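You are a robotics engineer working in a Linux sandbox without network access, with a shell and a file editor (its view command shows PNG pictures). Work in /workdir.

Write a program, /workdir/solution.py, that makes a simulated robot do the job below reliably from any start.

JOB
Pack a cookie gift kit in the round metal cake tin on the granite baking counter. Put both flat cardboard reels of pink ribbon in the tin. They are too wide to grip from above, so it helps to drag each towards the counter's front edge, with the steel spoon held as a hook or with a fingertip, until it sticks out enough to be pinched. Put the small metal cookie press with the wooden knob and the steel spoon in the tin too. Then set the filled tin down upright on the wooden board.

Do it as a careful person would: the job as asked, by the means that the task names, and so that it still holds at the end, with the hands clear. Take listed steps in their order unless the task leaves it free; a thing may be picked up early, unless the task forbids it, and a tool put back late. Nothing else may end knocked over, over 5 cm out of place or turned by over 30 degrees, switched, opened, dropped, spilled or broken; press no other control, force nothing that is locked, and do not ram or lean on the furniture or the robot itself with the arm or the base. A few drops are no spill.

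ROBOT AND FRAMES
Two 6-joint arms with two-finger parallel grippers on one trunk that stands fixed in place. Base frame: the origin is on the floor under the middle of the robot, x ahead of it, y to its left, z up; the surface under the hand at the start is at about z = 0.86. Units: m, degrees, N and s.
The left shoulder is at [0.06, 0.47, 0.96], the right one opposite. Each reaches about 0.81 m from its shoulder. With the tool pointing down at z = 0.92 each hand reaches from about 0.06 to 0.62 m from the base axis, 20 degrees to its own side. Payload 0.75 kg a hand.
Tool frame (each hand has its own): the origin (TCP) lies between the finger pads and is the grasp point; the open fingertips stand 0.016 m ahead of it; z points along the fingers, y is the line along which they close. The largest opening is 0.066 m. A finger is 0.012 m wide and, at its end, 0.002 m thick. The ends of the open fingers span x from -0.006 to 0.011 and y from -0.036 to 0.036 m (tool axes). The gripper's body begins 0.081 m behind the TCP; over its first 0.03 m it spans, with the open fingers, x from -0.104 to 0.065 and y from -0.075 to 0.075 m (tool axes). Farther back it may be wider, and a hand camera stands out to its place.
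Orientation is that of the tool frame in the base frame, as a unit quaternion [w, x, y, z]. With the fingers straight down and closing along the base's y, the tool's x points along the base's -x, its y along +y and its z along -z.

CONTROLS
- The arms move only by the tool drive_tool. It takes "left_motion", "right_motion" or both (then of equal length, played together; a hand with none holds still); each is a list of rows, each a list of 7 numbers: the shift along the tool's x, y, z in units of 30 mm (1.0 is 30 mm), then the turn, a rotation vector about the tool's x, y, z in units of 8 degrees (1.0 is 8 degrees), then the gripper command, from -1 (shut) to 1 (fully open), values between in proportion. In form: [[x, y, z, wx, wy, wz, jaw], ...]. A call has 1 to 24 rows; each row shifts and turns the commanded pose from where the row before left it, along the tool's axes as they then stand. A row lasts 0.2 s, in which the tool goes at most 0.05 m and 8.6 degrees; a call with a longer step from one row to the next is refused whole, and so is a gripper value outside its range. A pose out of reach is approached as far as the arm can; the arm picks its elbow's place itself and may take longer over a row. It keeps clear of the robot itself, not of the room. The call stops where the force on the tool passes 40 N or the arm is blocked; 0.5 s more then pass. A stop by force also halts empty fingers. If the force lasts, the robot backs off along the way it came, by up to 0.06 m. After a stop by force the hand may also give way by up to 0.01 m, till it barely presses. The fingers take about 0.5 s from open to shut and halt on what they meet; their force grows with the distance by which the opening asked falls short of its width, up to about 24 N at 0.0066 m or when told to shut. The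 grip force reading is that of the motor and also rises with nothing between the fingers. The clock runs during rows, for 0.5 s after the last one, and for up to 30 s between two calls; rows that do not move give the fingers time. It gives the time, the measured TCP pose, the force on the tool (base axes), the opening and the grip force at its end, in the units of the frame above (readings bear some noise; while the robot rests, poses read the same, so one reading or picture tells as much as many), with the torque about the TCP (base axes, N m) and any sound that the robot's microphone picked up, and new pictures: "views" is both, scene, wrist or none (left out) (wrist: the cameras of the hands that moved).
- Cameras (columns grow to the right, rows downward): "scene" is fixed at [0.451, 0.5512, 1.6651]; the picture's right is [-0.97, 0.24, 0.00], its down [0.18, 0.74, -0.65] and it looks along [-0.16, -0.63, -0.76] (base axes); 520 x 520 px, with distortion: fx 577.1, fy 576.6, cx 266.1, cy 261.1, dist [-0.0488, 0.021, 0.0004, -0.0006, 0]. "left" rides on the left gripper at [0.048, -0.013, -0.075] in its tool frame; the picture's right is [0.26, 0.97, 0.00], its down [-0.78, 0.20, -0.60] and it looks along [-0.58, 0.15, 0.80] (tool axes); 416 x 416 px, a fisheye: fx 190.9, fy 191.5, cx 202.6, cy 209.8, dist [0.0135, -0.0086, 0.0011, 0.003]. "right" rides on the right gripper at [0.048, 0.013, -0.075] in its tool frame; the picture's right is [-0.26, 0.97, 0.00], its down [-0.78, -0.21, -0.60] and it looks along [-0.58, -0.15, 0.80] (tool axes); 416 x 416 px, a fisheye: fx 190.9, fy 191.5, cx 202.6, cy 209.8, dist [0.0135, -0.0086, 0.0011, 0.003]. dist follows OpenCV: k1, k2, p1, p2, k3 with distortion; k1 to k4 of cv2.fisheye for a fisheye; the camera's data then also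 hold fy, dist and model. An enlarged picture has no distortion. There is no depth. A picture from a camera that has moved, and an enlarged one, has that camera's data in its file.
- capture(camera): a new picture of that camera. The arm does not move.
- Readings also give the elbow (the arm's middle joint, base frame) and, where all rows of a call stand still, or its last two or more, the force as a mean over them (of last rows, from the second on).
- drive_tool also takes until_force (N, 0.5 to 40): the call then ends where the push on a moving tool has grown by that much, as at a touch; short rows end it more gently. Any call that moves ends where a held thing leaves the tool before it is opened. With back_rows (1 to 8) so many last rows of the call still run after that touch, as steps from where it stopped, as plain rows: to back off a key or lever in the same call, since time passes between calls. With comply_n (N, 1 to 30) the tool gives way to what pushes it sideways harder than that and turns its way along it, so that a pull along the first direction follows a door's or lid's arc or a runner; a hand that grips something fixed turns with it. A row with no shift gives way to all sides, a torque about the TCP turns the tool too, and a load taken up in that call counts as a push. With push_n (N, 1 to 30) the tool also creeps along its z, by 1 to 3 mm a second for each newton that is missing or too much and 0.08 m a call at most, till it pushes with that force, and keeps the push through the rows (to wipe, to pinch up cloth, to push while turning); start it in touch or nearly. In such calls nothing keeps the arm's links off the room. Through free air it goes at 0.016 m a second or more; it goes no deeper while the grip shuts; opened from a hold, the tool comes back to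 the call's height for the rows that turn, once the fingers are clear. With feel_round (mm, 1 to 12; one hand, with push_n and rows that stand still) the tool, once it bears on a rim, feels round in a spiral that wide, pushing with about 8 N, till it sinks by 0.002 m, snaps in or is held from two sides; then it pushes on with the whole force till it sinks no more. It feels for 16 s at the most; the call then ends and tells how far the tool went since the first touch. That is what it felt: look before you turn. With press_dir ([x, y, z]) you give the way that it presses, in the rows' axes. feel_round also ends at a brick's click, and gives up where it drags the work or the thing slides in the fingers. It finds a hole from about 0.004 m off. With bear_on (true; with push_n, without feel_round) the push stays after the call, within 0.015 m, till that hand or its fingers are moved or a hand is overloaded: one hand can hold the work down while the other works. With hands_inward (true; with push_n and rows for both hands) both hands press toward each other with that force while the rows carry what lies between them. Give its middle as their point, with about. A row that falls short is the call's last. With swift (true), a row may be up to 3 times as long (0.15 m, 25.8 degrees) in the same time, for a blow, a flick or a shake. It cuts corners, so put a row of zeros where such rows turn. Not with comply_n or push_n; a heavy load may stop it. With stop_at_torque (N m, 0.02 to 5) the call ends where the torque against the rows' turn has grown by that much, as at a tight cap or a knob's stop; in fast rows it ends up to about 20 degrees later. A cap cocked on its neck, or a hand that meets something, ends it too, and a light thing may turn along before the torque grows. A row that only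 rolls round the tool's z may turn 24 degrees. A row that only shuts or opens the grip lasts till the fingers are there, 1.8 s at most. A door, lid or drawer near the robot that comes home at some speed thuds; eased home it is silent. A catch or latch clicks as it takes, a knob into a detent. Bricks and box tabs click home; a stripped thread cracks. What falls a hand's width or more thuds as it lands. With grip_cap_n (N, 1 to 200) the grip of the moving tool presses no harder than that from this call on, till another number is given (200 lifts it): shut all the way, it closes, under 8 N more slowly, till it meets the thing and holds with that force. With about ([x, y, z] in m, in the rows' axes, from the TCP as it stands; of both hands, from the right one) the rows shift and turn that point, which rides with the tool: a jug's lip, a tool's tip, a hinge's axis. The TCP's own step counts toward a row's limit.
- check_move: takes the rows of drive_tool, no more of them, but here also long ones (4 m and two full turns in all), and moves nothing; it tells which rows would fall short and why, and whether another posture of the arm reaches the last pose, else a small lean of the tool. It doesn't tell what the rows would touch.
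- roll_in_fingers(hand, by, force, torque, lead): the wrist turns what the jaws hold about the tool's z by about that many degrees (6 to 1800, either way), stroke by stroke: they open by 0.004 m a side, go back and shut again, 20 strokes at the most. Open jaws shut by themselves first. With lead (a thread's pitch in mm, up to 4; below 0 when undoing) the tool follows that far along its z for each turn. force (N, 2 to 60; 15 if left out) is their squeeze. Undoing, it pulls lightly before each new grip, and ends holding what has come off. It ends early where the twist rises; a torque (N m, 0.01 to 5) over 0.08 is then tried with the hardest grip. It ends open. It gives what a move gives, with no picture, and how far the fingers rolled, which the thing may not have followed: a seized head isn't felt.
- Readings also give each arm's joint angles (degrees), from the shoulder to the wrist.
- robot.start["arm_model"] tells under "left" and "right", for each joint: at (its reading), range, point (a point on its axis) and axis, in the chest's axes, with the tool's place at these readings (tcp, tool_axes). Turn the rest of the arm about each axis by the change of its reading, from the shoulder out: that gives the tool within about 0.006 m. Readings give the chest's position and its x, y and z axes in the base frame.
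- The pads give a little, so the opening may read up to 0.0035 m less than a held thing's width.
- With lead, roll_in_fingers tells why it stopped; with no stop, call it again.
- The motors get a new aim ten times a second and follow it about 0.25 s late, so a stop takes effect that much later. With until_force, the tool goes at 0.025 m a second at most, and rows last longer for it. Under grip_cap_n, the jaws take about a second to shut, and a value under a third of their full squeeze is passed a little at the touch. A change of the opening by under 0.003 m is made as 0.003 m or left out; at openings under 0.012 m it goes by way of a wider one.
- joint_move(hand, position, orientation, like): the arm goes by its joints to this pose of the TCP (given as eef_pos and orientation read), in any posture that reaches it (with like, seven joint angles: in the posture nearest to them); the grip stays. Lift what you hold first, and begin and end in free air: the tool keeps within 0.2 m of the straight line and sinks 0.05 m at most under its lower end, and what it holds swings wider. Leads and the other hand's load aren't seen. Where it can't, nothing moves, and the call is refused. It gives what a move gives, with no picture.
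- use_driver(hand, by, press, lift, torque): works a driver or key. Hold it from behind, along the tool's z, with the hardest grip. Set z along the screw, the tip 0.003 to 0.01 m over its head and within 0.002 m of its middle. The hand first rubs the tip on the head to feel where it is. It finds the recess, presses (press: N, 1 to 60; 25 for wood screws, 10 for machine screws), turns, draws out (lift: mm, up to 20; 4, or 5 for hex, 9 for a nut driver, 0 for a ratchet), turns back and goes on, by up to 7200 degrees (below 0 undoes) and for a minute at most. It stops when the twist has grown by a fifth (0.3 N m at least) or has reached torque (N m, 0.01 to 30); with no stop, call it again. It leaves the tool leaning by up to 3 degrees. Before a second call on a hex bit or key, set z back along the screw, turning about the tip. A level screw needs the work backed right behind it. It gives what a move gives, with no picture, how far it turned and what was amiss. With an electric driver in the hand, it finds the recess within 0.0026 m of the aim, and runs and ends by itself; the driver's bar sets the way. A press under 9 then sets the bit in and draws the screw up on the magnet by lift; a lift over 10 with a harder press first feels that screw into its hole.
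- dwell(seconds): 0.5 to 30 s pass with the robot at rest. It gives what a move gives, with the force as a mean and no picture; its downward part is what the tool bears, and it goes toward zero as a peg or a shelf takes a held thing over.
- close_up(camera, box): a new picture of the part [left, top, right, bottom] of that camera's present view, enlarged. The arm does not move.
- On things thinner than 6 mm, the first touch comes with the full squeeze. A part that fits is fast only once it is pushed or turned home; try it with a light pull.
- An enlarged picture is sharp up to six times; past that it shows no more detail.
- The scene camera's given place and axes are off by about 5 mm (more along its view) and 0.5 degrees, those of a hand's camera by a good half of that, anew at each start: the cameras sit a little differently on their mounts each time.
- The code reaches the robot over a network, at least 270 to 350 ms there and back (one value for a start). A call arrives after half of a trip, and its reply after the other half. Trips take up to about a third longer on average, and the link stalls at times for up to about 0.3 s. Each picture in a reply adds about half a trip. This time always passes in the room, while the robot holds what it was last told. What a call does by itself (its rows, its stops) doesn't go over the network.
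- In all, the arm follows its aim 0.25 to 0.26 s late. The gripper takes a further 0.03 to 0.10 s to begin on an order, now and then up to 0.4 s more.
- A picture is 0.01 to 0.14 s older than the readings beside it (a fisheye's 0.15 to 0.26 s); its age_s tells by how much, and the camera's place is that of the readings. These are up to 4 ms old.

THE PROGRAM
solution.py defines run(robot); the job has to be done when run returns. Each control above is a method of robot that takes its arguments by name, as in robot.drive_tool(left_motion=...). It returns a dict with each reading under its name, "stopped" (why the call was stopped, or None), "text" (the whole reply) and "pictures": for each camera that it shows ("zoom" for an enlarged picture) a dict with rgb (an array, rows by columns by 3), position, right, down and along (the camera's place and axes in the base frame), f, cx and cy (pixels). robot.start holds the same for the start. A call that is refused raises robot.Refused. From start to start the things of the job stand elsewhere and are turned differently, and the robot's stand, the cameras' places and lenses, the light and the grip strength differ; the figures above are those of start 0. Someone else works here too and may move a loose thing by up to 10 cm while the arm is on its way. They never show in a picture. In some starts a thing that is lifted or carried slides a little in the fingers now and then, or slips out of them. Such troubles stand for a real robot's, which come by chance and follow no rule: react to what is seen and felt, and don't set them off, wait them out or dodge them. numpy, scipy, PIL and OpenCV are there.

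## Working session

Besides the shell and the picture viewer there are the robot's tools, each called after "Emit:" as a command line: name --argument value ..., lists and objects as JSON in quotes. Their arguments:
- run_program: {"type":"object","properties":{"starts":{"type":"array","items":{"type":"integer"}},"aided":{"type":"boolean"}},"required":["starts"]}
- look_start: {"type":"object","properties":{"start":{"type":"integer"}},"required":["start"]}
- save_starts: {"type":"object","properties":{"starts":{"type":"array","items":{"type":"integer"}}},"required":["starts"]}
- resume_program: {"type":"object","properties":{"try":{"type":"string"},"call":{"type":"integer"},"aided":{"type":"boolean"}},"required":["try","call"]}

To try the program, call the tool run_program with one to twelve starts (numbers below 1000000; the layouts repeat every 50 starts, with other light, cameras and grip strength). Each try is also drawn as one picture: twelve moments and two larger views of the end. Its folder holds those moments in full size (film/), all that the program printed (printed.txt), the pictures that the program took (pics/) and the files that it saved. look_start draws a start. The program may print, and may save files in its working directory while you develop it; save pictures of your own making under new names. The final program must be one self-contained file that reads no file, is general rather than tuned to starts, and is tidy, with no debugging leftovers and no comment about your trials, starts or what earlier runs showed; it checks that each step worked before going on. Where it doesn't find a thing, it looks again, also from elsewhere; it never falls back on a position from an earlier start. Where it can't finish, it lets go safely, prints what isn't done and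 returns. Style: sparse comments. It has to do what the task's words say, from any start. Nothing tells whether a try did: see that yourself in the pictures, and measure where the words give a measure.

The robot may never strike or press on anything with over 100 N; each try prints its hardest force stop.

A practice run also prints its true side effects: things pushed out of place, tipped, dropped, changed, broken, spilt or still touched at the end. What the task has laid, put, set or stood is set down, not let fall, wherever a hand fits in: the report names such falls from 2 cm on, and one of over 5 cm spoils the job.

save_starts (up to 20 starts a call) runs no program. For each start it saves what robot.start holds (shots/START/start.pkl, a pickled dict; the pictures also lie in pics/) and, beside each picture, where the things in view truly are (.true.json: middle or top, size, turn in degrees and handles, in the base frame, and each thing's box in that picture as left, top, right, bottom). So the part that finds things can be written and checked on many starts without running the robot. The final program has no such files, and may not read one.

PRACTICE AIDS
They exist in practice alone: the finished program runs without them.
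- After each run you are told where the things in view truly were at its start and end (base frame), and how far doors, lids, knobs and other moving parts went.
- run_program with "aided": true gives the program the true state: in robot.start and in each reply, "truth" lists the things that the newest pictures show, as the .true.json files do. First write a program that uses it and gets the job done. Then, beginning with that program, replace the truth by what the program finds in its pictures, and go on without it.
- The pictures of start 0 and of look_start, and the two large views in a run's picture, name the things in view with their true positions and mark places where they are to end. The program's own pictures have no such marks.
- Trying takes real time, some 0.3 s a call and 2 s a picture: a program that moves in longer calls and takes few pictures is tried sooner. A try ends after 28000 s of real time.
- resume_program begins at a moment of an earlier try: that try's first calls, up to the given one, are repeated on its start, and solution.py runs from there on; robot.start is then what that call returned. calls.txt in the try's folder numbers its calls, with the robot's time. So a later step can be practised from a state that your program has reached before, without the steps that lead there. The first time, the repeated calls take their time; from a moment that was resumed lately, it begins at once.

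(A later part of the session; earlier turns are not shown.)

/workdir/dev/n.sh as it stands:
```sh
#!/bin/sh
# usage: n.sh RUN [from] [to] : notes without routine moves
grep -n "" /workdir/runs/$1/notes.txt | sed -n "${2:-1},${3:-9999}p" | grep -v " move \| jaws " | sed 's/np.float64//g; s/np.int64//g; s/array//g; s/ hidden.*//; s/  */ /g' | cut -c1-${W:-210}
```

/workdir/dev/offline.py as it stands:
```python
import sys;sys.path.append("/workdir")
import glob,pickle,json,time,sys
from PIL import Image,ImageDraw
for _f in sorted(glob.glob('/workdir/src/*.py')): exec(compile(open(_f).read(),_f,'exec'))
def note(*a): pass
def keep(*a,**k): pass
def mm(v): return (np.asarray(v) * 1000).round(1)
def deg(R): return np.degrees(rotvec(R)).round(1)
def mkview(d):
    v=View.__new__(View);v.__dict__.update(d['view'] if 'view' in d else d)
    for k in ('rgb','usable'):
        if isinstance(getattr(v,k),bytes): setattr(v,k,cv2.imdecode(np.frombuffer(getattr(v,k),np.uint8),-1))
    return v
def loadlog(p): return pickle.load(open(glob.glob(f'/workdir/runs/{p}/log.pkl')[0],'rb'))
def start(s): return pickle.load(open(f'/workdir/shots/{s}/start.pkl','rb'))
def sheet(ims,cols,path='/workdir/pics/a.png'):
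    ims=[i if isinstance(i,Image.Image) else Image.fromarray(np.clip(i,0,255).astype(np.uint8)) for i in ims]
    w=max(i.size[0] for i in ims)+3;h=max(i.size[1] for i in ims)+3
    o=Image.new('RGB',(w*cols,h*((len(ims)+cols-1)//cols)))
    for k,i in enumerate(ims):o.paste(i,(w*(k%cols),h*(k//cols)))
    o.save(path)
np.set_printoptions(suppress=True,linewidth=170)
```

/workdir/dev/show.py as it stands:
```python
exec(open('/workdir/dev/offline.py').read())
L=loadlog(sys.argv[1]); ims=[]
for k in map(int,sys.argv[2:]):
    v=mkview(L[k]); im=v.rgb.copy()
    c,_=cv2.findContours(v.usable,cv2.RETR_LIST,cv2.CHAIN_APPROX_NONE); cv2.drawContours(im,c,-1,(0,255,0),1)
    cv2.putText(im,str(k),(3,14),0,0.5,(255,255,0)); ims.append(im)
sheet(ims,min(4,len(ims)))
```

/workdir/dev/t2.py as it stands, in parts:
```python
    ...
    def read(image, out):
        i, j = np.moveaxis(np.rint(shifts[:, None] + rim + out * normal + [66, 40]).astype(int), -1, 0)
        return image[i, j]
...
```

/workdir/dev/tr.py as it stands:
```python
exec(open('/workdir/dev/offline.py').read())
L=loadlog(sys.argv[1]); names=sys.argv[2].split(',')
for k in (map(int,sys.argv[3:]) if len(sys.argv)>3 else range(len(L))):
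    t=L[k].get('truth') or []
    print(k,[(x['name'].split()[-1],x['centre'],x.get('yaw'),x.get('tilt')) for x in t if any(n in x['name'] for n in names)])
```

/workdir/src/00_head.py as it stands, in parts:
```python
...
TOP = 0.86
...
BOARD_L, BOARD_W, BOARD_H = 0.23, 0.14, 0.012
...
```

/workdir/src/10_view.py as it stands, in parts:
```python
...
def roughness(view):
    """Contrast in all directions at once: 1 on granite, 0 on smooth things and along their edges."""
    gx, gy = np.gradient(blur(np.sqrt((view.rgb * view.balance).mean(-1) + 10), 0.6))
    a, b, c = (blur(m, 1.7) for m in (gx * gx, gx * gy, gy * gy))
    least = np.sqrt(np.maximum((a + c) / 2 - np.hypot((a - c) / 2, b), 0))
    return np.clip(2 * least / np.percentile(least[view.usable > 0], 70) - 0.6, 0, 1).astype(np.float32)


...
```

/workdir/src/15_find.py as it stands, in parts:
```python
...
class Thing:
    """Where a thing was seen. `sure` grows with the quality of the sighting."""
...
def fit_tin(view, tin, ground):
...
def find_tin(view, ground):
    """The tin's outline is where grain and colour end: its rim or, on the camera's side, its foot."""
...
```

Emit:
run_program --starts '[33,34,35,36,37,38,39]' --aided true

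```text
start 33: the program ran to its end; ended at 453 s after 199 calls; force stops 0; side effects: none; picture: runs/019_start33/film.png
truly, at the start (base frame, m): ribbon reel middle [0.314, -0.08, 0.871], turned 70.0 degrees; round cake tin middle [0.46, -0.172, 0.89], turned -2.0 degrees; ribbon reel middle [0.257, -0.184, 0.871], turned -20.0 degrees; star cookie press middle [0.442, 0.025, 0.88], turned -166.0 degrees; table spoon middle [0.257, 0.078, 0.863], turned -68.0 degrees; wooden spice board middle [0.45, 0.16, 0.866], turned -180.0 degrees; dish of apricot glaze middle [0.37, -0.37, 0.873], turned 90.0 degrees; stand mixer bowl middle [0.49, 0.331, 0.954], turned -90.0 degrees; stand mixer whisk middle [0.49, 0.35, 0.947], turned to 0.0 degrees (shut 0.0, open 360.0); pastry brush middle [0.37, -0.5, 0.866], turned -180.0 degrees; stand mixer tilt head middle [0.547, 0.35, 1.15], turned to -0.0 degrees (shut 0.0, open 55.0); plain layer gateau middle [0.65, -0.33, 0.978], turned 90.0 degrees; kitchen scale tare button middle [0.604, -0.025, 0.879], slid to -0.0 (shut 0.0, open 0.002); icing turntable plate middle [0.65, -0.33, 0.946], turned to 0.0 degrees (shut 0.0, open 360.0); baking counter second drawer middle [0.408, -0.26, 0.716], slid to 0.0 (shut 0.0, open 0.38); stand mixer speed dial middle [0.64, 0.294, 1.01], turned to 0.0 degrees (shut 0.0, open 120.0)
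truly, at the end (base frame, m): ribbon reel middle [0.398, 0.179, 0.886], turned 177.0 degrees; round cake tin middle [0.431, 0.15, 0.902], turned 61.0 degrees; ribbon reel middle [0.474, 0.152, 0.886], turned 65.0 degrees; star cookie press middle [0.421, 0.106, 0.895], turned 6.0 degrees; table spoon middle [0.469, 0.151, 0.922], turned 166.0 degrees; wooden spice board middle [0.45, 0.16, 0.866], turned -180.0 degrees; dish of apricot glaze middle [0.37, -0.37, 0.873], turned 90.0 degrees; pastry brush middle [0.37, -0.5, 0.866], turned -180.0 degrees; stand mixer bowl middle [0.49, 0.331, 0.954], turned -90.0 degrees; stand mixer whisk middle [0.49, 0.35, 0.947], turned to 0.0 degrees (shut 0.0, open 360.0)
truly, parts that move: stand mixer whisk turns from 0 (shut) to 360 (open) degrees: 0 at the start, 0 to 0 on the way, 0 at the end; stand mixer tilt head turns from 0 (shut) to 55 (open) degrees: -0 at the start, -0 to -0 on the way, -0 at the end; kitchen scale tare button slides from 0 (shut) to 2 (open) mm: -0 at the start, -0 to -0 on the way, -0 at the end; icing turntable plate turns from 0 (shut) to 360 (open) degrees: 0 at the start, 0 to 0 on the way, 0 at the end; baking counter second drawer slides from 0 (shut) to 380 (open) mm: 0 at the start, 0 to 0 on the way, 0 at the end; stand mixer speed dial turns from 0 (shut) to 120 (open) degrees: 0 at the start, 0 to 0 on the way, 0 at the end; baking counter first drawer slides from 0 (shut) to 380 (open) mm: 0 at the start, 0 to 0 on the way, 0 at the end; tart shell iron lid turns from 0 (shut) to 100 (open) degrees: -0 at the start, -0 to -0 on the way, -0 at the end
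Done.

start 34: the program ran to its end; ended at 420 s after 201 calls; force stops 0; side effects: none; picture: runs/019_start34/film.png
truly, at the start (base frame, m): ribbon reel middle [0.253, -0.072, 0.871], turned -169.0 degrees; round cake tin middle [0.48, -0.13, 0.89], turned 90.0 degrees; ribbon reel middle [0.294, -0.259, 0.871], turned -103.0 degrees; star cookie press middle [0.393, 0.02, 0.88], turned 90.0 degrees; table spoon middle [0.3, 0.07, 0.863], turned 180.0 degrees; wooden spice board middle [0.45, 0.16, 0.866], turned -180.0 degrees; dish of apricot glaze middle [0.37, -0.37, 0.873], turned 90.0 degrees; stand mixer bowl middle [0.49, 0.33, 0.954], turned -90.0 degrees; stand mixer whisk middle [0.49, 0.35, 0.947], turned to 0.0 degrees (shut 0.0, open 360.0); stand mixer tilt head middle [0.548, 0.35, 1.15], turned to -0.0 degrees (shut 0.0, open 55.0); plain layer gateau middle [0.65, -0.33, 0.978], turned 90.0 degrees; kitchen scale tare button middle [0.604, -0.025, 0.879], slid to -0.0 (shut 0.0, open 0.002); icing turntable plate middle [0.65, -0.33, 0.946], turned to 0.0 degrees (shut 0.0, open 360.0); pastry brush middle [0.37, -0.5, 0.866], turned 180.0 degrees; baking counter second drawer middle [0.408, -0.26, 0.716], slid to 0.0 (shut 0.0, open 0.38); stand mixer speed dial middle [0.64, 0.294, 1.01], turned to 0.0 degrees (shut 0.0, open 120.0)
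truly, at the end (base frame, m): ribbon reel middle [0.467, 0.141, 0.886], turned -112.0 degrees; round cake tin middle [0.428, 0.149, 0.902], turned 122.0 degrees; ribbon reel middle [0.415, 0.192, 0.886], turned -23.0 degrees; star cookie press middle [0.384, 0.123, 0.895], turned -113.0 degrees; table spoon middle [0.443, 0.154, 0.917], turned 154.0 degrees; wooden spice board middle [0.45, 0.16, 0.866], turned 180.0 degrees; dish of apricot glaze middle [0.37, -0.37, 0.873], turned 90.0 degrees; pastry brush middle [0.37, -0.5, 0.866], turned 180.0 degrees; stand mixer whisk middle [0.49, 0.35, 0.947], turned to 0.0 degrees (shut 0.0, open 360.0); stand mixer bowl middle [0.49, 0.33, 0.954], turned -90.0 degrees
truly, parts that move: stand mixer whisk turns from 0 (shut) to 360 (open) degrees: 0 at the start, 0 to 0 on the way, 0 at the end; stand mixer tilt head turns from 0 (shut) to 55 (open) degrees: -0 at the start, -0 to -0 on the way, -0 at the end; kitchen scale tare button slides from 0 (shut) to 2 (open) mm: -0 at the start, -0 to -0 on the way, -0 at the end; icing turntable plate turns from 0 (shut) to 360 (open) degrees: 0 at the start, 0 to 0 on the way, 0 at the end; baking counter second drawer slides from 0 (shut) to 380 (open) mm: 0 at the start, 0 to 0 on the way, 0 at the end; stand mixer speed dial turns from 0 (shut) to 120 (open) degrees: 0 at the start, 0 to 0 on the way, 0 at the end; baking counter first drawer slides from 0 (shut) to 380 (open) mm: 0 at the start, 0 to 0 on the way, 0 at the end; tart shell iron lid turns from 0 (shut) to 100 (open) degrees: -0 at the start, -0 to -0 on the way, -0 at the end
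Done.

start 35: the program ran to its end; ended at 442 s after 218 calls; force stops 0; side effects: none; picture: runs/019_start35/film.png
truly, at the start (base frame, m): ribbon reel middle [0.272, 0.027, 0.871], turned 41.0 degrees; round cake tin middle [0.48, -0.08, 0.89], turned 90.0 degrees; ribbon reel middle [0.271, -0.11, 0.871], turned -83.0 degrees; star cookie press middle [0.393, 0.07, 0.88], turned 90.0 degrees; table spoon middle [0.3, 0.12, 0.863], turned 180.0 degrees; wooden spice board middle [0.45, 0.21, 0.866], turned -180.0 degrees; dish of apricot glaze middle [0.37, -0.32, 0.873], turned 90.0 degrees; stand mixer bowl middle [0.49, 0.38, 0.954], turned -90.0 degrees; stand mixer whisk middle [0.49, 0.4, 0.947], turned to 0.0 degrees (shut 0.0, open 360.0); stand mixer tilt head middle [0.548, 0.4, 1.15], turned to -0.0 degrees (shut 0.0, open 55.0); kitchen scale tare button middle [0.604, 0.025, 0.879], slid to -0.0 (shut 0.0, open 0.002); baking counter second drawer middle [0.408, -0.21, 0.716], slid to 0.0 (shut 0.0, open 0.38); plain layer gateau middle [0.65, -0.28, 0.978], turned 90.0 degrees; stand mixer speed dial middle [0.64, 0.344, 1.01], turned to 0.0 degrees (shut 0.0, open 120.0); pastry brush middle [0.37, -0.45, 0.866], turned 180.0 degrees
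truly, at the end (base frame, m): ribbon reel middle [0.393, 0.224, 0.886], turned 128.0 degrees; round cake tin middle [0.427, 0.197, 0.902], turned 150.0 degrees; ribbon reel middle [0.465, 0.215, 0.886], turned 5.0 degrees; star cookie press middle [0.412, 0.157, 0.895], turned -100.0 degrees; table spoon middle [0.456, 0.186, 0.921], turned 151.0 degrees; wooden spice board middle [0.45, 0.21, 0.866], turned -180.0 degrees; dish of apricot glaze middle [0.37, -0.32, 0.873], turned 90.0 degrees; pastry brush middle [0.37, -0.45, 0.866], turned 180.0 degrees; cookie dough round middle [0.322, -0.569, 0.867], turned -88.0 degrees; stand mixer bowl middle [0.49, 0.38, 0.954], turned -90.0 degrees; stand mixer whisk middle [0.49, 0.4, 0.947], turned to 0.0 degrees (shut 0.0, open 360.0)
truly, parts that move: stand mixer whisk turns from 0 (shut) to 360 (open) degrees: 0 at the start, 0 to 0 on the way, 0 at the end; stand mixer tilt head turns from 0 (shut) to 55 (open) degrees: -0 at the start, -0 to -0 on the way, -0 at the end; kitchen scale tare button slides from 0 (shut) to 2 (open) mm: -0 at the start, -0 to -0 on the way, -0 at the end; baking counter second drawer slides from 0 (shut) to 380 (open) mm: 0 at the start, 0 to 0 on the way, 0 at the end; stand mixer speed dial turns from 0 (shut) to 120 (open) degrees: 0 at the start, 0 to 0 on the way, 0 at the end; baking counter first drawer slides from 0 (shut) to 380 (open) mm: 0 at the start, 0 to 0 on the way, 0 at the end; icing turntable plate turns from 0 (shut) to 360 (open) degrees: 0 at the start, 0 to 0 on the way, 0 at the end; tart shell iron lid turns from 0 (shut) to 100 (open) degrees: -0 at the start, -0 to -0 on the way, -0 at the end
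Done.

start 36: the program ran to its end; ended at 434 s after 204 calls; force stops 0; side effects: none; picture: runs/019_start36/film.png
truly, at the start (base frame, m): ribbon reel middle [0.301, 0.036, 0.871], turned -167.0 degrees; round cake tin middle [0.48, -0.08, 0.89], turned 90.0 degrees; ribbon reel middle [0.323, -0.123, 0.871], turned -38.0 degrees; star cookie press middle [0.393, 0.07, 0.88], turned 90.0 degrees; table spoon middle [0.299, 0.12, 0.863], turned -180.0 degrees; wooden spice board middle [0.45, 0.21, 0.866], turned -180.0 degrees; stand mixer bowl middle [0.49, 0.381, 0.954], turned -90.0 degrees; stand mixer tilt head middle [0.547, 0.4, 1.15], turned to -0.0 degrees (shut 0.0, open 55.0); dish of apricot glaze middle [0.37, -0.32, 0.873], turned 90.0 degrees; stand mixer speed dial middle [0.64, 0.344, 1.01], turned to 0.0 degrees (shut 0.0, open 120.0); stand mixer middle [0.537, 0.4, 0.977], turned -90.0 degrees; kitchen scale tare button middle [0.604, 0.025, 0.879], slid to -0.0 (shut 0.0, open 0.002); baking counter second drawer middle [0.408, -0.21, 0.716], slid to 0.0 (shut 0.0, open 0.38); baking counter first drawer middle [0.408, 0.33, 0.716], slid to 0.0 (shut 0.0, open 0.38); plain layer gateau middle [0.65, -0.28, 0.978], turned 90.0 degrees; icing turntable plate middle [0.65, -0.28, 0.946], turned to 0.0 degrees (shut 0.0, open 360.0)
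truly, at the end (base frame, m): ribbon reel middle [0.46, 0.211, 0.886], turned -75.0 degrees; round cake tin middle [0.422, 0.197, 0.902], turned 148.0 degrees; ribbon reel middle [0.393, 0.232, 0.886], turned 42.0 degrees; star cookie press middle [0.402, 0.157, 0.895], turned -90.0 degrees; table spoon middle [0.447, 0.185, 0.921], turned 149.0 degrees; wooden spice board middle [0.45, 0.21, 0.866], turned -180.0 degrees; dish of apricot glaze middle [0.37, -0.32, 0.873], turned 90.0 degrees; pastry brush middle [0.37, -0.45, 0.866], turned -180.0 degrees; cookie dough round middle [0.322, -0.569, 0.867], turned -88.0 degrees; stand mixer bowl middle [0.49, 0.381, 0.954], turned -90.0 degrees; stand mixer whisk middle [0.49, 0.4, 0.947], turned to 0.0 degrees (shut 0.0, open 360.0)
truly, parts that move: stand mixer tilt head turns from 0 (shut) to 55 (open) degrees: -0 at the start, -0 to -0 on the way, -0 at the end; stand mixer speed dial turns from 0 (shut) to 120 (open) degrees: 0 at the start, 0 to 0 on the way, 0 at the end; kitchen scale tare button slides from 0 (shut) to 2 (open) mm: -0 at the start, -0 to -0 on the way, -0 at the end; baking counter second drawer slides from 0 (shut) to 380 (open) mm: 0 at the start, 0 to 0 on the way, 0 at the end; baking counter first drawer slides from 0 (shut) to 380 (open) mm: 0 at the start, 0 to 0 on the way, 0 at the end; icing turntable plate turns from 0 (shut) to 360 (open) degrees: 0 at the start, 0 to 0 on the way, 0 at the end; stand mixer whisk turns from 0 (shut) to 360 (open) degrees: 0 at the start, 0 to 0 on the way, 0 at the end; tart shell iron lid turns from 0 (shut) to 100 (open) degrees: -0 at the start, -0 to -0 on the way, -0 at the end
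the spoon has moved
Done.

start 37: the program ran to its end; ended at 448 s after 203 calls; force stops 0; side effects: none; picture: runs/019_start37/film.png
truly, at the start (base frame, m): ribbon reel middle [0.306, -0.053, 0.871], turned -69.0 degrees; round cake tin middle [0.48, -0.13, 0.89], turned 90.0 degrees; ribbon reel middle [0.327, -0.168, 0.871], turned -148.0 degrees; star cookie press middle [0.362, 0.041, 0.88], turned 178.0 degrees; table spoon middle [0.286, 0.14, 0.863], turned -97.0 degrees; wooden spice board middle [0.45, 0.16, 0.866], turned -180.0 degrees; dish of apricot glaze middle [0.37, -0.37, 0.873], turned 90.0 degrees; stand mixer bowl middle [0.49, 0.33, 0.954], turned -90.0 degrees; stand mixer whisk middle [0.49, 0.35, 0.947], turned to 0.0 degrees (shut 0.0, open 360.0); stand mixer tilt head middle [0.548, 0.35, 1.15], turned to -0.0 degrees (shut 0.0, open 55.0); kitchen scale tare button middle [0.604, -0.025, 0.879], slid to -0.0 (shut 0.0, open 0.002); stand mixer speed dial middle [0.64, 0.294, 1.01], turned to 0.0 degrees (shut 0.0, open 120.0); baking counter second drawer middle [0.408, -0.26, 0.716], slid to 0.0 (shut 0.0, open 0.38); pastry brush middle [0.37, -0.5, 0.866], turned 180.0 degrees
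truly, at the end (base frame, m): ribbon reel middle [0.475, 0.152, 0.886], turned 26.0 degrees; round cake tin middle [0.432, 0.145, 0.902], turned 148.0 degrees; ribbon reel middle [0.411, 0.18, 0.886], turned -53.0 degrees; star cookie press middle [0.405, 0.105, 0.895], turned -16.0 degrees; table spoon middle [0.421, 0.13, 0.919], turned 5.0 degrees; wooden spice board middle [0.45, 0.16, 0.866], turned -180.0 degrees; dish of apricot glaze middle [0.37, -0.37, 0.873], turned 90.0 degrees; pastry brush middle [0.37, -0.5, 0.866], turned 180.0 degrees; stand mixer bowl middle [0.49, 0.33, 0.954], turned -90.0 degrees; stand mixer whisk middle [0.49, 0.35, 0.947], turned to 0.0 degrees (shut 0.0, open 360.0); stand mixer tilt head middle [0.548, 0.35, 1.15], turned to -0.0 degrees (shut 0.0, open 55.0)
truly, parts that move: stand mixer whisk turns from 0 (shut) to 360 (open) degrees: 0 at the start, 0 to 0 on the way, 0 at the end; stand mixer tilt head turns from 0 (shut) to 55 (open) degrees: -0 at the start, -0 to -0 on the way, -0 at the end; kitchen scale tare button slides from 0 (shut) to 2 (open) mm: -0 at the start, -0 to -0 on the way, -0 at the end; stand mixer speed dial turns from 0 (shut) to 120 (open) degrees: 0 at the start, 0 to 0 on the way, 0 at the end; baking counter second drawer slides from 0 (shut) to 380 (open) mm: 0 at the start, 0 to 0 on the way, 0 at the end; baking counter first drawer slides from 0 (shut) to 380 (open) mm: 0 at the start, 0 to 0 on the way, 0 at the end; icing turntable plate turns from 0 (shut) to 360 (open) degrees: 0 at the start, 0 to 0 on the way, 0 at the end; tart shell iron lid turns from 0 (shut) to 100 (open) degrees: -0 at the start, -0 to -0 on the way, -0 at the end
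Done.

start 38: the program ran to its end; ended at 498 s after 235 calls; force stops 0; side effects: none; picture: runs/019_start38/film.png
truly, at the start (base frame, m): ribbon reel middle [0.254, -0.093, 0.871], turned 107.0 degrees; round cake tin middle [0.48, -0.13, 0.89], turned 90.0 degrees; ribbon reel middle [0.318, -0.256, 0.871], turned 36.0 degrees; star cookie press middle [0.442, 0.027, 0.88], turned 104.0 degrees; table spoon middle [0.265, 0.157, 0.863], turned 108.0 degrees; wooden spice board middle [0.45, 0.16, 0.866], turned -180.0 degrees; dish of apricot glaze middle [0.37, -0.37, 0.873], turned 90.0 degrees; stand mixer bowl middle [0.49, 0.331, 0.954], turned -90.0 degrees; stand mixer whisk middle [0.49, 0.35, 0.947], turned to 0.0 degrees (shut 0.0, open 360.0); stand mixer tilt head middle [0.547, 0.35, 1.15], turned to -0.0 degrees (shut 0.0, open 55.0); plain layer gateau middle [0.65, -0.33, 0.978], turned 90.0 degrees; pastry brush middle [0.37, -0.5, 0.866], turned -180.0 degrees; kitchen scale tare button middle [0.604, -0.025, 0.879], slid to -0.0 (shut 0.0, open 0.002); icing turntable plate middle [0.65, -0.33, 0.946], turned to 0.0 degrees (shut 0.0, open 360.0); stand mixer speed dial middle [0.64, 0.294, 1.01], turned to 0.0 degrees (shut 0.0, open 120.0); stand mixer middle [0.537, 0.35, 0.977], turned -90.0 degrees
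truly, at the end (base frame, m): ribbon reel middle [0.473, 0.151, 0.886], turned -171.0 degrees; round cake tin middle [0.431, 0.145, 0.902], turned 147.0 degrees; ribbon reel middle [0.404, 0.177, 0.886], turned 134.0 degrees; star cookie press middle [0.411, 0.101, 0.895], turned -88.0 degrees; table spoon middle [0.408, 0.138, 0.916], turned 67.0 degrees; wooden spice board middle [0.45, 0.16, 0.866], turned -180.0 degrees; dish of apricot glaze middle [0.37, -0.37, 0.873], turned 90.0 degrees; pastry brush middle [0.37, -0.5, 0.866], turned -180.0 degrees; stand mixer whisk middle [0.49, 0.35, 0.947], turned to 0.0 degrees (shut 0.0, open 360.0); stand mixer bowl middle [0.49, 0.331, 0.954], turned -90.0 degrees
truly, parts that move: stand mixer whisk turns from 0 (shut) to 360 (open) degrees: 0 at the start, 0 to 0 on the way, 0 at the end; stand mixer tilt head turns from 0 (shut) to 55 (open) degrees: -0 at the start, -0 to -0 on the way, -0 at the end; kitchen scale tare button slides from 0 (shut) to 2 (open) mm: -0 at the start, -0 to -0 on the way, -0 at the end; icing turntable plate turns from 0 (shut) to 360 (open) degrees: 0 at the start, 0 to 0 on the way, 0 at the end; stand mixer speed dial turns from 0 (shut) to 120 (open) degrees: 0 at the start, 0 to 0 on the way, 0 at the end; baking counter first drawer slides from 0 (shut) to 380 (open) mm: 0 at the start, 0 to 0 on the way, 0 at the end; baking counter second drawer slides from 0 (shut) to 380 (open) mm: 0 at the start, 0 to 0 on the way, 0 at the end; tart shell iron lid turns from 0 (shut) to 100 (open) degrees: -0 at the start, -0 to -0 on the way, -0 at the end
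the spoon is not in the fingers
the tin is not to be seen
Done.

start 39: the program ran to its end; ended at 413 s after 196 calls; force stops 0; side effects: none; picture: runs/019_start39/film.png
truly, at the start (base frame, m): ribbon reel middle [0.256, -0.016, 0.871], turned 46.0 degrees; round cake tin middle [0.48, -0.13, 0.89], turned 90.0 degrees; ribbon reel middle [0.281, -0.136, 0.871], turned 35.0 degrees; star cookie press middle [0.36, 0.008, 0.88], turned -178.0 degrees; table spoon middle [0.3, 0.07, 0.863], turned 180.0 degrees; wooden spice board middle [0.45, 0.16, 0.866], turned -180.0 degrees; stand mixer bowl middle [0.49, 0.33, 0.954], turned -90.0 degrees; stand mixer whisk middle [0.49, 0.35, 0.947], turned to 0.0 degrees (shut 0.0, open 360.0); stand mixer tilt head middle [0.548, 0.35, 1.15], turned to -0.0 degrees (shut 0.0, open 55.0); dish of apricot glaze middle [0.37, -0.37, 0.873], turned 90.0 degrees; kitchen scale tare button middle [0.604, -0.025, 0.879], slid to -0.0 (shut 0.0, open 0.002); stand mixer speed dial middle [0.64, 0.294, 1.01], turned to 0.0 degrees (shut 0.0, open 120.0); stand mixer middle [0.538, 0.35, 0.977], turned -90.0 degrees; baking counter second drawer middle [0.408, -0.26, 0.716], slid to 0.0 (shut 0.0, open 0.38)
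truly, at the end (base frame, m): ribbon reel middle [0.467, 0.163, 0.886], turned 171.0 degrees; round cake tin middle [0.429, 0.14, 0.902], turned 177.0 degrees; ribbon reel middle [0.394, 0.147, 0.886], turned 161.0 degrees; star cookie press middle [0.426, 0.087, 0.895], turned 38.0 degrees; table spoon middle [0.473, 0.132, 0.923], turned 174.0 degrees; wooden spice board middle [0.45, 0.16, 0.866], turned -180.0 degrees; dish of apricot glaze middle [0.37, -0.37, 0.873], turned 90.0 degrees; pastry brush middle [0.37, -0.5, 0.866], turned 180.0 degrees; stand mixer bowl middle [0.49, 0.33, 0.954], turned -90.0 degrees; stand mixer whisk middle [0.49, 0.35, 0.947], turned to 0.0 degrees (shut 0.0, open 360.0)
truly, parts that move: stand mixer whisk turns from 0 (shut) to 360 (open) degrees: 0 at the start, 0 to 0 on the way, 0 at the end; stand mixer tilt head turns from 0 (shut) to 55 (open) degrees: -0 at the start, -0 to -0 on the way, -0 at the end; kitchen scale tare button slides from 0 (shut) to 2 (open) mm: -0 at the start, -0 to -0 on the way, -0 at the end; stand mixer speed dial turns from 0 (shut) to 120 (open) degrees: 0 at the start, 0 to 0 on the way, 0 at the end; baking counter second drawer slides from 0 (shut) to 380 (open) mm: 0 at the start, 0 to 0 on the way, 0 at the end; baking counter first drawer slides from 0 (shut) to 380 (open) mm: 0 at the start, 0 to 0 on the way, 0 at the end; icing turntable plate turns from 0 (shut) to 360 (open) degrees: 0 at the start, 0 to 0 on the way, 0 at the end
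Done.
```

```bash
cd /workdir && grep -n -E "=====|TROUBLE|MOVED|STOPPED" runs/019_start38/notes.txt | cut -c1-150; n=$(grep -n "the spoon in the tin" runs/019_start38/notes.txt | head -1 | cut -d: -f1); sed -n "$n,$((n+16))p" runs/019_start38/notes.txt | sed 's/ hidden.*//; s/  */ /g' | cut -c1-170; n=$(grep -n "TROUBLE the tin is not" runs/019_start38/notes.txt | cut -d: -f1); sh dev/n.sh 019_start38 $((n-40)) $((n+30)); grep -B3 MOVED runs/019_start36/notes.txt | cut -c1-150
```

```text
22:===== both reels in the tin
38:===== both reels in the tin
70:===== both reels in the tin
85:===== both reels in the tin
130:===== the press in the tin
183:===== the spoon in the tin
216:===== the spoon in the tin
228:TROUBLE the spoon is not in the fingers
247:===== the spoon in the tin
283:===== the tin on the board
327:TROUBLE the tin is not to be seen
===== the spoon in the tin
carry right (-143.37965985222056, 90, 0) [ 0.35 -0.05] 0
right move [ 0.4642 -0.1696 1.015 ] err [-1.1 -0.5 0.7] [-0.2 0.3 -0.1] F [16.2 14.8 4.2] w 0.0655 0.0
right look 27 135 pos [ 0.4643 -0.1693 1.0156] surprise [ 0.9 0.9 -0.3] [-0.2 0.3 -0. ]
 seen tin [ 0.5038 -0.1397] 0 0.39 gone 0.3
 seen reel [ 0.5176 -0.0954] 0 0.35 gone 0.3
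 seen reel [ 0.5303 -0.1716] 0 0.3 gone 0.8
 seen press [ 0.4579 -0.1484] 0 0.41 gone 0.7
right move [ 0.4358 -0.194 0.962 ] err [-0.9 -0.6 -0.3] [-0. -0.4 -0.2] F [13.6 12.8 1.5] w 0.0655 0.0
right look 28 149 pos [ 0.4333 -0.195 0.9612] surprise [-1.7 -0.1 -0.7] [ 0.2 -0.2 0.1]
 seen tin [ 0.5033 -0.1387] 0 0.14 gone 1.2
 seen reel [ 0.5184 -0.0947] 0 0.32 gone 1.0
 seen press [ 0.4569 -0.1484] 0 0.44 gone 1.0
right jaws 0.024 w 0.0235 0.0 pos [ 0.4335 -0.1952 0.9619] F [ 8.2 8.5 -1.1]
right move [ 0.4358 -0.194 0.947 ] err [-0.9 0. 1.3] [-0.2 0.1 0. ] F [-1.5 0.4 3.9] w 0.0235 0.0
right move [ 0.4358 -0.194 0.902 ] err [ 0.2 -0.9 1.2] [ 0.1 -0. -0.1] F [1.5 1.8 5.3] w 0.0235 0.1
right jaws 0 w 0.0034 32.1 pos [ 0.4359 -0.1939 0.9026] F [1.9 2. 6.7]
287: seen tin [ 0.3498 -0.0487] 0 0.03 gone 0.7
288: seen reel [ 0.3766 -0.0797] 0 0.08 gone 1.4
289:goals [[0.452, 0.14], [0.444, 0.14], [0.452, 0.15]] [(5.0), (5.0), (-5.0), (-5.0), (-5.0), (-5.0)]
290:carry left (119.14158912212461, 90, 0) [0.452 0.14 ] 60
292:left look 43 91 pos [ 3.5470e-01 -5.0000e-04 1.0149e+00] surprise [-1.1 -0.6 0.3] [-0.4 -0.3 0.1]
293: seen tin [ 0.3492 -0.0483] 0 0.41 gone 0.5
294: seen reel [ 0.3754 -0.0797] 0 0.29 gone 1.9
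295: seen press [ 0.302 -0.0566] 0 0.43 gone 0.6
297:left look 44 91 pos [0.3042 0.0252 0.9582] surprise [ 0.8 0.9 -0.8] [ 0.7 0.1 -0. ]
298: seen tin [ 0.3494 -0.0492] 0 0.12 gone 0.9
299: seen reel [ 0.3614 -0.0031] 0 0.31 gone 1.3
300: seen reel [ 0.3764 -0.0809] 0 0.22 gone 1.6
309:left look 45 110 pos [0.303 0.0278 0.9388] surprise [0.4 0.7 0.7] [-0.4 0.6 -0.2]
310:swing (-5, 7, -0.004) 0.48
313:left look 46 78 pos [0.3624 0.1385 0.9355] surprise [-0.9 -0.3 -1.1] [ 0. -0.5 0.3]
314: board shows 145 0 0
320:left look 47 109 pos [0.4328 0.1119 1.017 ] surprise [ 0.8 -1.3 1.6] [ 0.6 -0.2 -0.1]
321: seen reel [0.4912 0.1421] 0 0.42 gone 5.8
322: seen press [0.4321 0.0914] 0 0.33 gone 5.1
324:left look 48 120 pos [0.4157 0.1339 1.092 ] surprise [-0.3 1.2 0.2] [-0.3 0.2 0.1]
325: seen reel [0.4911 0.1427] 0 0.24 gone 0.6
326: seen press [0.4315 0.091 ] 0 0.18 gone 0.7
327:TROUBLE the tin is not to be seen
331:left look 49 138 pos [0.2971 0.1472 1.0806] surprise [-0.6 0.2 -0.6] [-0.6 -0.2 0. ]
333:left look 50 112 pos [0.4205 0.0597 1.0581] surprise [-0.4 -1.5 0. ] [ 0.1 0. -0.1]
335:left look 51 154 pos [0.3338 0.0678 1.0762] surprise [0.6 0.6 0.2] [-0. 0.1 0. ]
338:right look 52 165 pos [ 0.3595 -0.3034 1.0754] surprise [-0.4 -1.3 -1.5] [-0.2 0. -0.1]
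340:right look 53 169 pos [ 0.4713 -0.1778 1.0559] surprise [0.2 0.8 0.8] [-0. 0.2 0.1]
342:right look 54 138 pos [ 0.3411 -0.0779 1.0808] surprise [0.2 0.8 0.7] [ 0.2 -0.2 -0.1]
343: board shows 83 0 0
344: board shows 14 0 0
345: board shows 75 0 0
346: board shows 0 0 0
347: board shows 9 0 0
348: board shows 44 0 0
349: spoon in tin 0.41 80
350: spoon in tin 0.47 72
351: spoon in tin 0.56 76
352:survey [-0.014 0.239] [('tin', ([0.4481, 0.1369]), 0.17, 0), ('board', ([0.468, 0.15 ]), 1.51, 0), ('press', ([0.4312, 0.0919]), (0.25), 0), ('spoon', ([0.4156, 0.1184]), 0.56, 76), ('reel', ([0.491 , 0.142
  seen reel [ 0.3704 -0.0322] 0 0.11 gone 1.6
  seen press [ 0.2942 -0.009 ] 0 0.15 gone 1.0
  seen spoon [0.2965 0.1265] -180 1.89 gone 15.4
MOVED the spoon has moved
```

```bash
cd /workdir && sed -n 216,246p runs/019_start38/notes.txt | sed 's/ hidden.*//; s/  */ /g;s/np.float64//g;s/array//g' | cut -c1-250 | grep -v "move \[0.[134]* "; python3 dev/tr.py 019_start38 spoon 0 30 31 32 33 | cut -c1-200;  python3 dev/show.py 019_start38 47 48 49 51; grep -n "seen spoon\|survey" runs/019_start36/notes.txt | cut -c1-260;  python3 dev/tr.py 019_start36 spoon,board 0 30
```

```text
===== the spoon in the tin
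spoon down left (0.018, 0, 0) 16.0 15.5 [ 0. 0.98 -0.21]
spoon left (0.018, 0, 0) 15
right move [ 0.1 -0.27 1.12] err [ 1.8 -5.2 0.6] [ 0.4 -0.8 -0.4] F [-0.7 8.9 5.5] w 0.0659 0.0
left move [0.2748 0.1688 0.956 ] err [-1.3 0.4 1.2] [ 0.1 -0.1 -0.1] F [-8.7 11.7 -2.2] w 0.0659 0.0
left look 31 140 pos [0.2755 0.1697 0.9544] surprise [ 0.8 1. -2.6] [ 0.5 -0.4 0.1]
 seen spoon [0.2805 0.1495] 108 2.23 gone 1.3
left jaws 0.026 w 0.026 0.0 pos [0.2763 0.1692 0.9547] F [-6.9 8.5 -1.5]
left move [0.2738 0.1694 0.893 ] err [ 1.6 -2.8 2.3] [-0.3 0. 0.2] F [ 0.7 -3. 7.6] w 0.026 0.0
left move [0.2738 0.1694 0.893 ] err [ 0.8 -1.6 -0.4] [0.1 0.1 0. ] F [ 1.8 -1.1 5.8] w 0.026 0.0
left move [0.2738 0.1694 0.877 ] err [-0.8 1. 0.5] [-0. -0. -0.] F [ 4.3 -3.7 14.6] w 0.026 0.4
left jaws 0 w 0.0 25.4 pos [0.2736 0.1707 0.8776] F [ 2.6 -0.7 13.2]
TROUBLE the spoon is not in the fingers
right jaws 0.066 w 0.0659 0.1 pos [ 0.1001 -0.2771 1.1201] F [0.5 5.3 1.3]
left jaws 0.018 w 0.0166 0.0 pos [0.2773 0.172 0.8779] F [ 5.9 -0.5 11.5]
left move [0.2736 0.1707 0.97 ] err [-2.2 1.7 -3.2] [-0.2 0.3 0.5] F [ 0.8 -0.2 -10.3] w 0.0174 0.0
left jaws 0.066 w 0.0659 0.0 pos [0.2711 0.1721 0.9696] F [-0.5 2. -9.4]
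left look 32 101 pos [0.2982 0.1506 1.0787] surprise [-0.6 0.4 1.6] [-0.5 0.3 -0.1]
left move [0.42 0.06 1.06] err [-2.1 -0.4 -2.2] [ 0.5 0.6 -0.1] F [-13.8 17.3 -8.2] w 0.0659 0.1
left look 33 111 pos [0.4189 0.0568 1.0577] surprise [-0.4 -1.9 -0.4] [ 0.1 0.1 -0. ]
left look 34 123 pos [0.3314 0.0687 1.0799] surprise [0.3 0.2 1. ] [0. 0. 0.1]
right move [ 0.36 -0.3 1.08] err [-0. -0.1 -3.9] [0.4 1.2 0. ] F [-9.4 -6. -5.5] w 0.0659 0.0
right look 35 154 pos [ 0.3598 -0.3015 1.0754] surprise [-1.3 -1.4 -0.9] [ 0.1 0.3 -0.2]
right move [ 0.47 -0.18 1.06] err [-0.7 -1.1 -0.1] [-0.4 0.3 -0.2] F [-12.1 -10.7 -6. ] w 0.0659 0.1
right look 36 141 pos [ 0.4712 -0.1796 1.0614] surprise [0.5 0.2 1.4] [-0. 0.1 0.1]
right move [ 0.34 -0.08 1.08] err [ 0.9 0. -0.8] [-0.3 -0.5 0.1] F [-10.6 -17.7 -10. ] w 0.0659 0.0
right look 37 100 pos [ 0.3406 -0.0788 1.0797] surprise [0.3 0.7 0.7] [ 0.1 -0.1 -0. ]
survey [-0.014 0.239] [('tin', ([ 0.3496, -0.0485]), 0.26, 0), ('board', ([0.465, 0.151]), 1.55, 0), ('press', ([ 0.3028, -0.0571]), (0.32), 0), ('spoon', ([0.2878, 0.217 ]), 2.27, 105), ('reel', ([ 0.3619, -0.0044]), (0.32), 0), ('reel', ([ 0.3767, 
0 [('spoon', [0.265, 0.157, 0.863], 108.0, 1)]
30 [('spoon', [0.265, 0.157, 0.863], 108.0, 1)]
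31 [('spoon', [0.265, 0.157, 0.863], 108.0, 1)]
32 [('spoon', [0.273, 0.224, 0.863], 105.0, 1)]
33 [('spoon', [0.273, 0.224, 0.863], 105.0, 1)]
19:survey [-0.002  0.221] [('tin', array([ 0.4802, -0.0742]), 0.21, 0), ('board', array([0.448, 0.215]), 1.48, 0), ('press', array([0.3896, 0.0759]), np.float64(0.36), 0), ('spoon', array([0.2965, 0.1269]), 1.75, -179), ('reel', array([ 0.3228, -0.117 ]), np.f
47:  seen spoon [0.2984 0.1271] -181 1.39 gone 2.0
156:  seen spoon [0.293  0.1284] 178 1.4 gone 5.6
214:  seen spoon [0.2814 0.1296] 176 1.4 gone 11.7
259:  seen spoon [0.2965 0.1265] -180 1.89 gone 15.4
270:  seen spoon [0.2955 0.1261] -180 1.96 gone 1.1
0 [('spoon', [0.299, 0.12, 0.863], -180.0, 1), ('board', [0.45, 0.21, 0.866], -180.0, 0)]
30 [('spoon', [0.299, 0.12, 0.863], -180.0, 1), ('board', [0.45, 0.21, 0.866], -180.0, 0)]
```

View /workdir/pics/a.png

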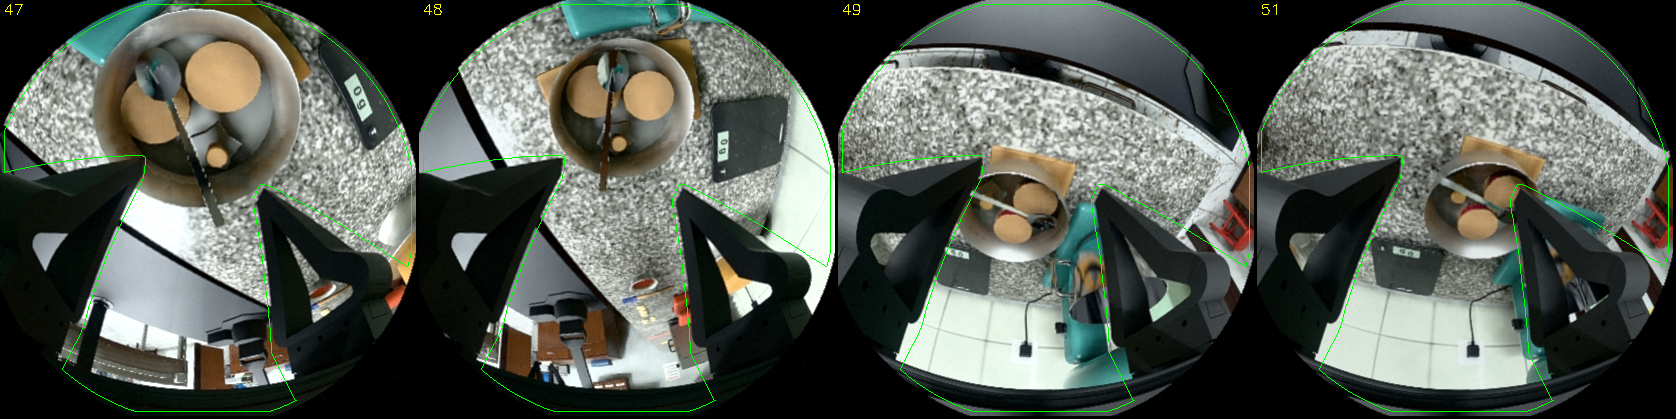

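```bash
cd /workdir && cat dev/bt.py; cat > dev/t1.py <<'E'
exec(open('/workdir/dev/offline.py').read())
L=loadlog('019_start38'); ims=[]
_peaks=peaks
def peaks(score,grid,least,spacing):
    r=_peaks(score,grid,0.1,spacing); print([(t.xy.round(3).tolist(),round(t.sure,2)) for t in r]); ims.append(cv2.resize(np.dstack([np.clip(score*300+60,0,255).astype(np.uint8)[::-1,::-1]]*3),(416,277))); return _peaks(score,grid,least,spacing)
for k in (47,48):
    v=mkview(L[k]); print([(t.xy,t.sure) for t in find_tin(v,lambda xy:TOP+BOARD_H)])
    ims.append(np.dstack([roughness(v)*255]*3))
    t=fit_tin(v,Thing((0.448,0.137),0.4),lambda xy:TOP+BOARD_H); print(t and (t.xy,t.sure))
sheet(ims,4)
E
python3 dev/t1.py
```

```text
exec(open('/workdir/dev/bench.py').read())
if len(sys.argv)>1: exec(open(sys.argv[1]).read())
rows=[];t0=time.time()
for run,k,v,T in cases(os.environ.get("P","*")):
    tin=T.get('tin',[None])[0]
    if tin and (tin['tilt']>1 or tin['z']>0.905): continue
    ground=(lambda xy: TOP+0.012*(tin is not None and tin['z']>0.896 and apart(xy,tin['xy'])<0.05))
    f=find_tin(v,ground)
    vis=visible(v,tin['xy'],TIN_R,TOP+TIN_H) if tin else 0
    good=[t for t in f if tin and apart(t.xy,tin['xy'])<0.012]
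    bad=[t for t in f if t not in good]
    rows.append((run,k,vis,sharpness(v,at(tin['xy'],0.92)) if tin else 0,good[0].sure if good else 0,(good[0].xy-tin['xy']) if good else np.zeros(2),max([t.sure for t in bad],default=0),bool(tin and tin["z"]>0.896)))
print(len(rows),'views',round((time.time()-t0)/len(rows),2),'s')
pickle.dump(rows,open('/tmp/bt.pkl','wb'))
for lo,hi in ((0.2,0.4),(0.4,0.6),(0.6,0.8),(0.8,1.01)):
    r=[x for x in rows if lo<=x[2]<hi and x[3]>0.3]
    g=[x for x in r if x[4]>0]
    e=[np.linalg.norm(x[5]-np.median([y[5] for y in rows if y[0]==x[0] and y[4]>0],0))*1000 for x in g]
    print(lo,len(g),'/',len(r),'sure',np.percentile([x[4] for x in g],[5,25,50,95]).round(2) if g else '', 'err',np.percentile(e,[50,90,100]).round(1) if g else '')
print('missed',[(x[0][:3]+x[0][9:],x[1],float(round(x[2],2))) for x in rows if x[2]>0.5 and x[3]>0.3 and x[4]==0][:25])
print('false',[(x[0][:3]+x[0][9:],x[1],round(x[6],3)) for x in sorted(rows,key=lambda x:-x[6])[:12]])
print('board',[(x[0][:3]+x[0][9:],x[1],float(round(x[2],2)),round(x[4],2),mm(x[5]).tolist()) for x in rows if x[7] and x[2]>0.3])
[([0.156, 0.322], 0.33), ([0.456, 0.132], 0.25), ([0.682, -0.352], 0.22), ([0.308, 0.112], 0.21), ([0.51, 0.266], 0.19)]
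[]
(array([0.4487 , 0.13615]), 0.19739600914880734)
[([0.192, 0.158], 0.26), ([0.45, 0.132], 0.22), ([0.158, 0.258], 0.2), ([0.158, -0.18], 0.18), ([0.156, -0.096], 0.17)]
[]
(array([0.4482    , 0.13587143]), 0.1363865170080177)
```

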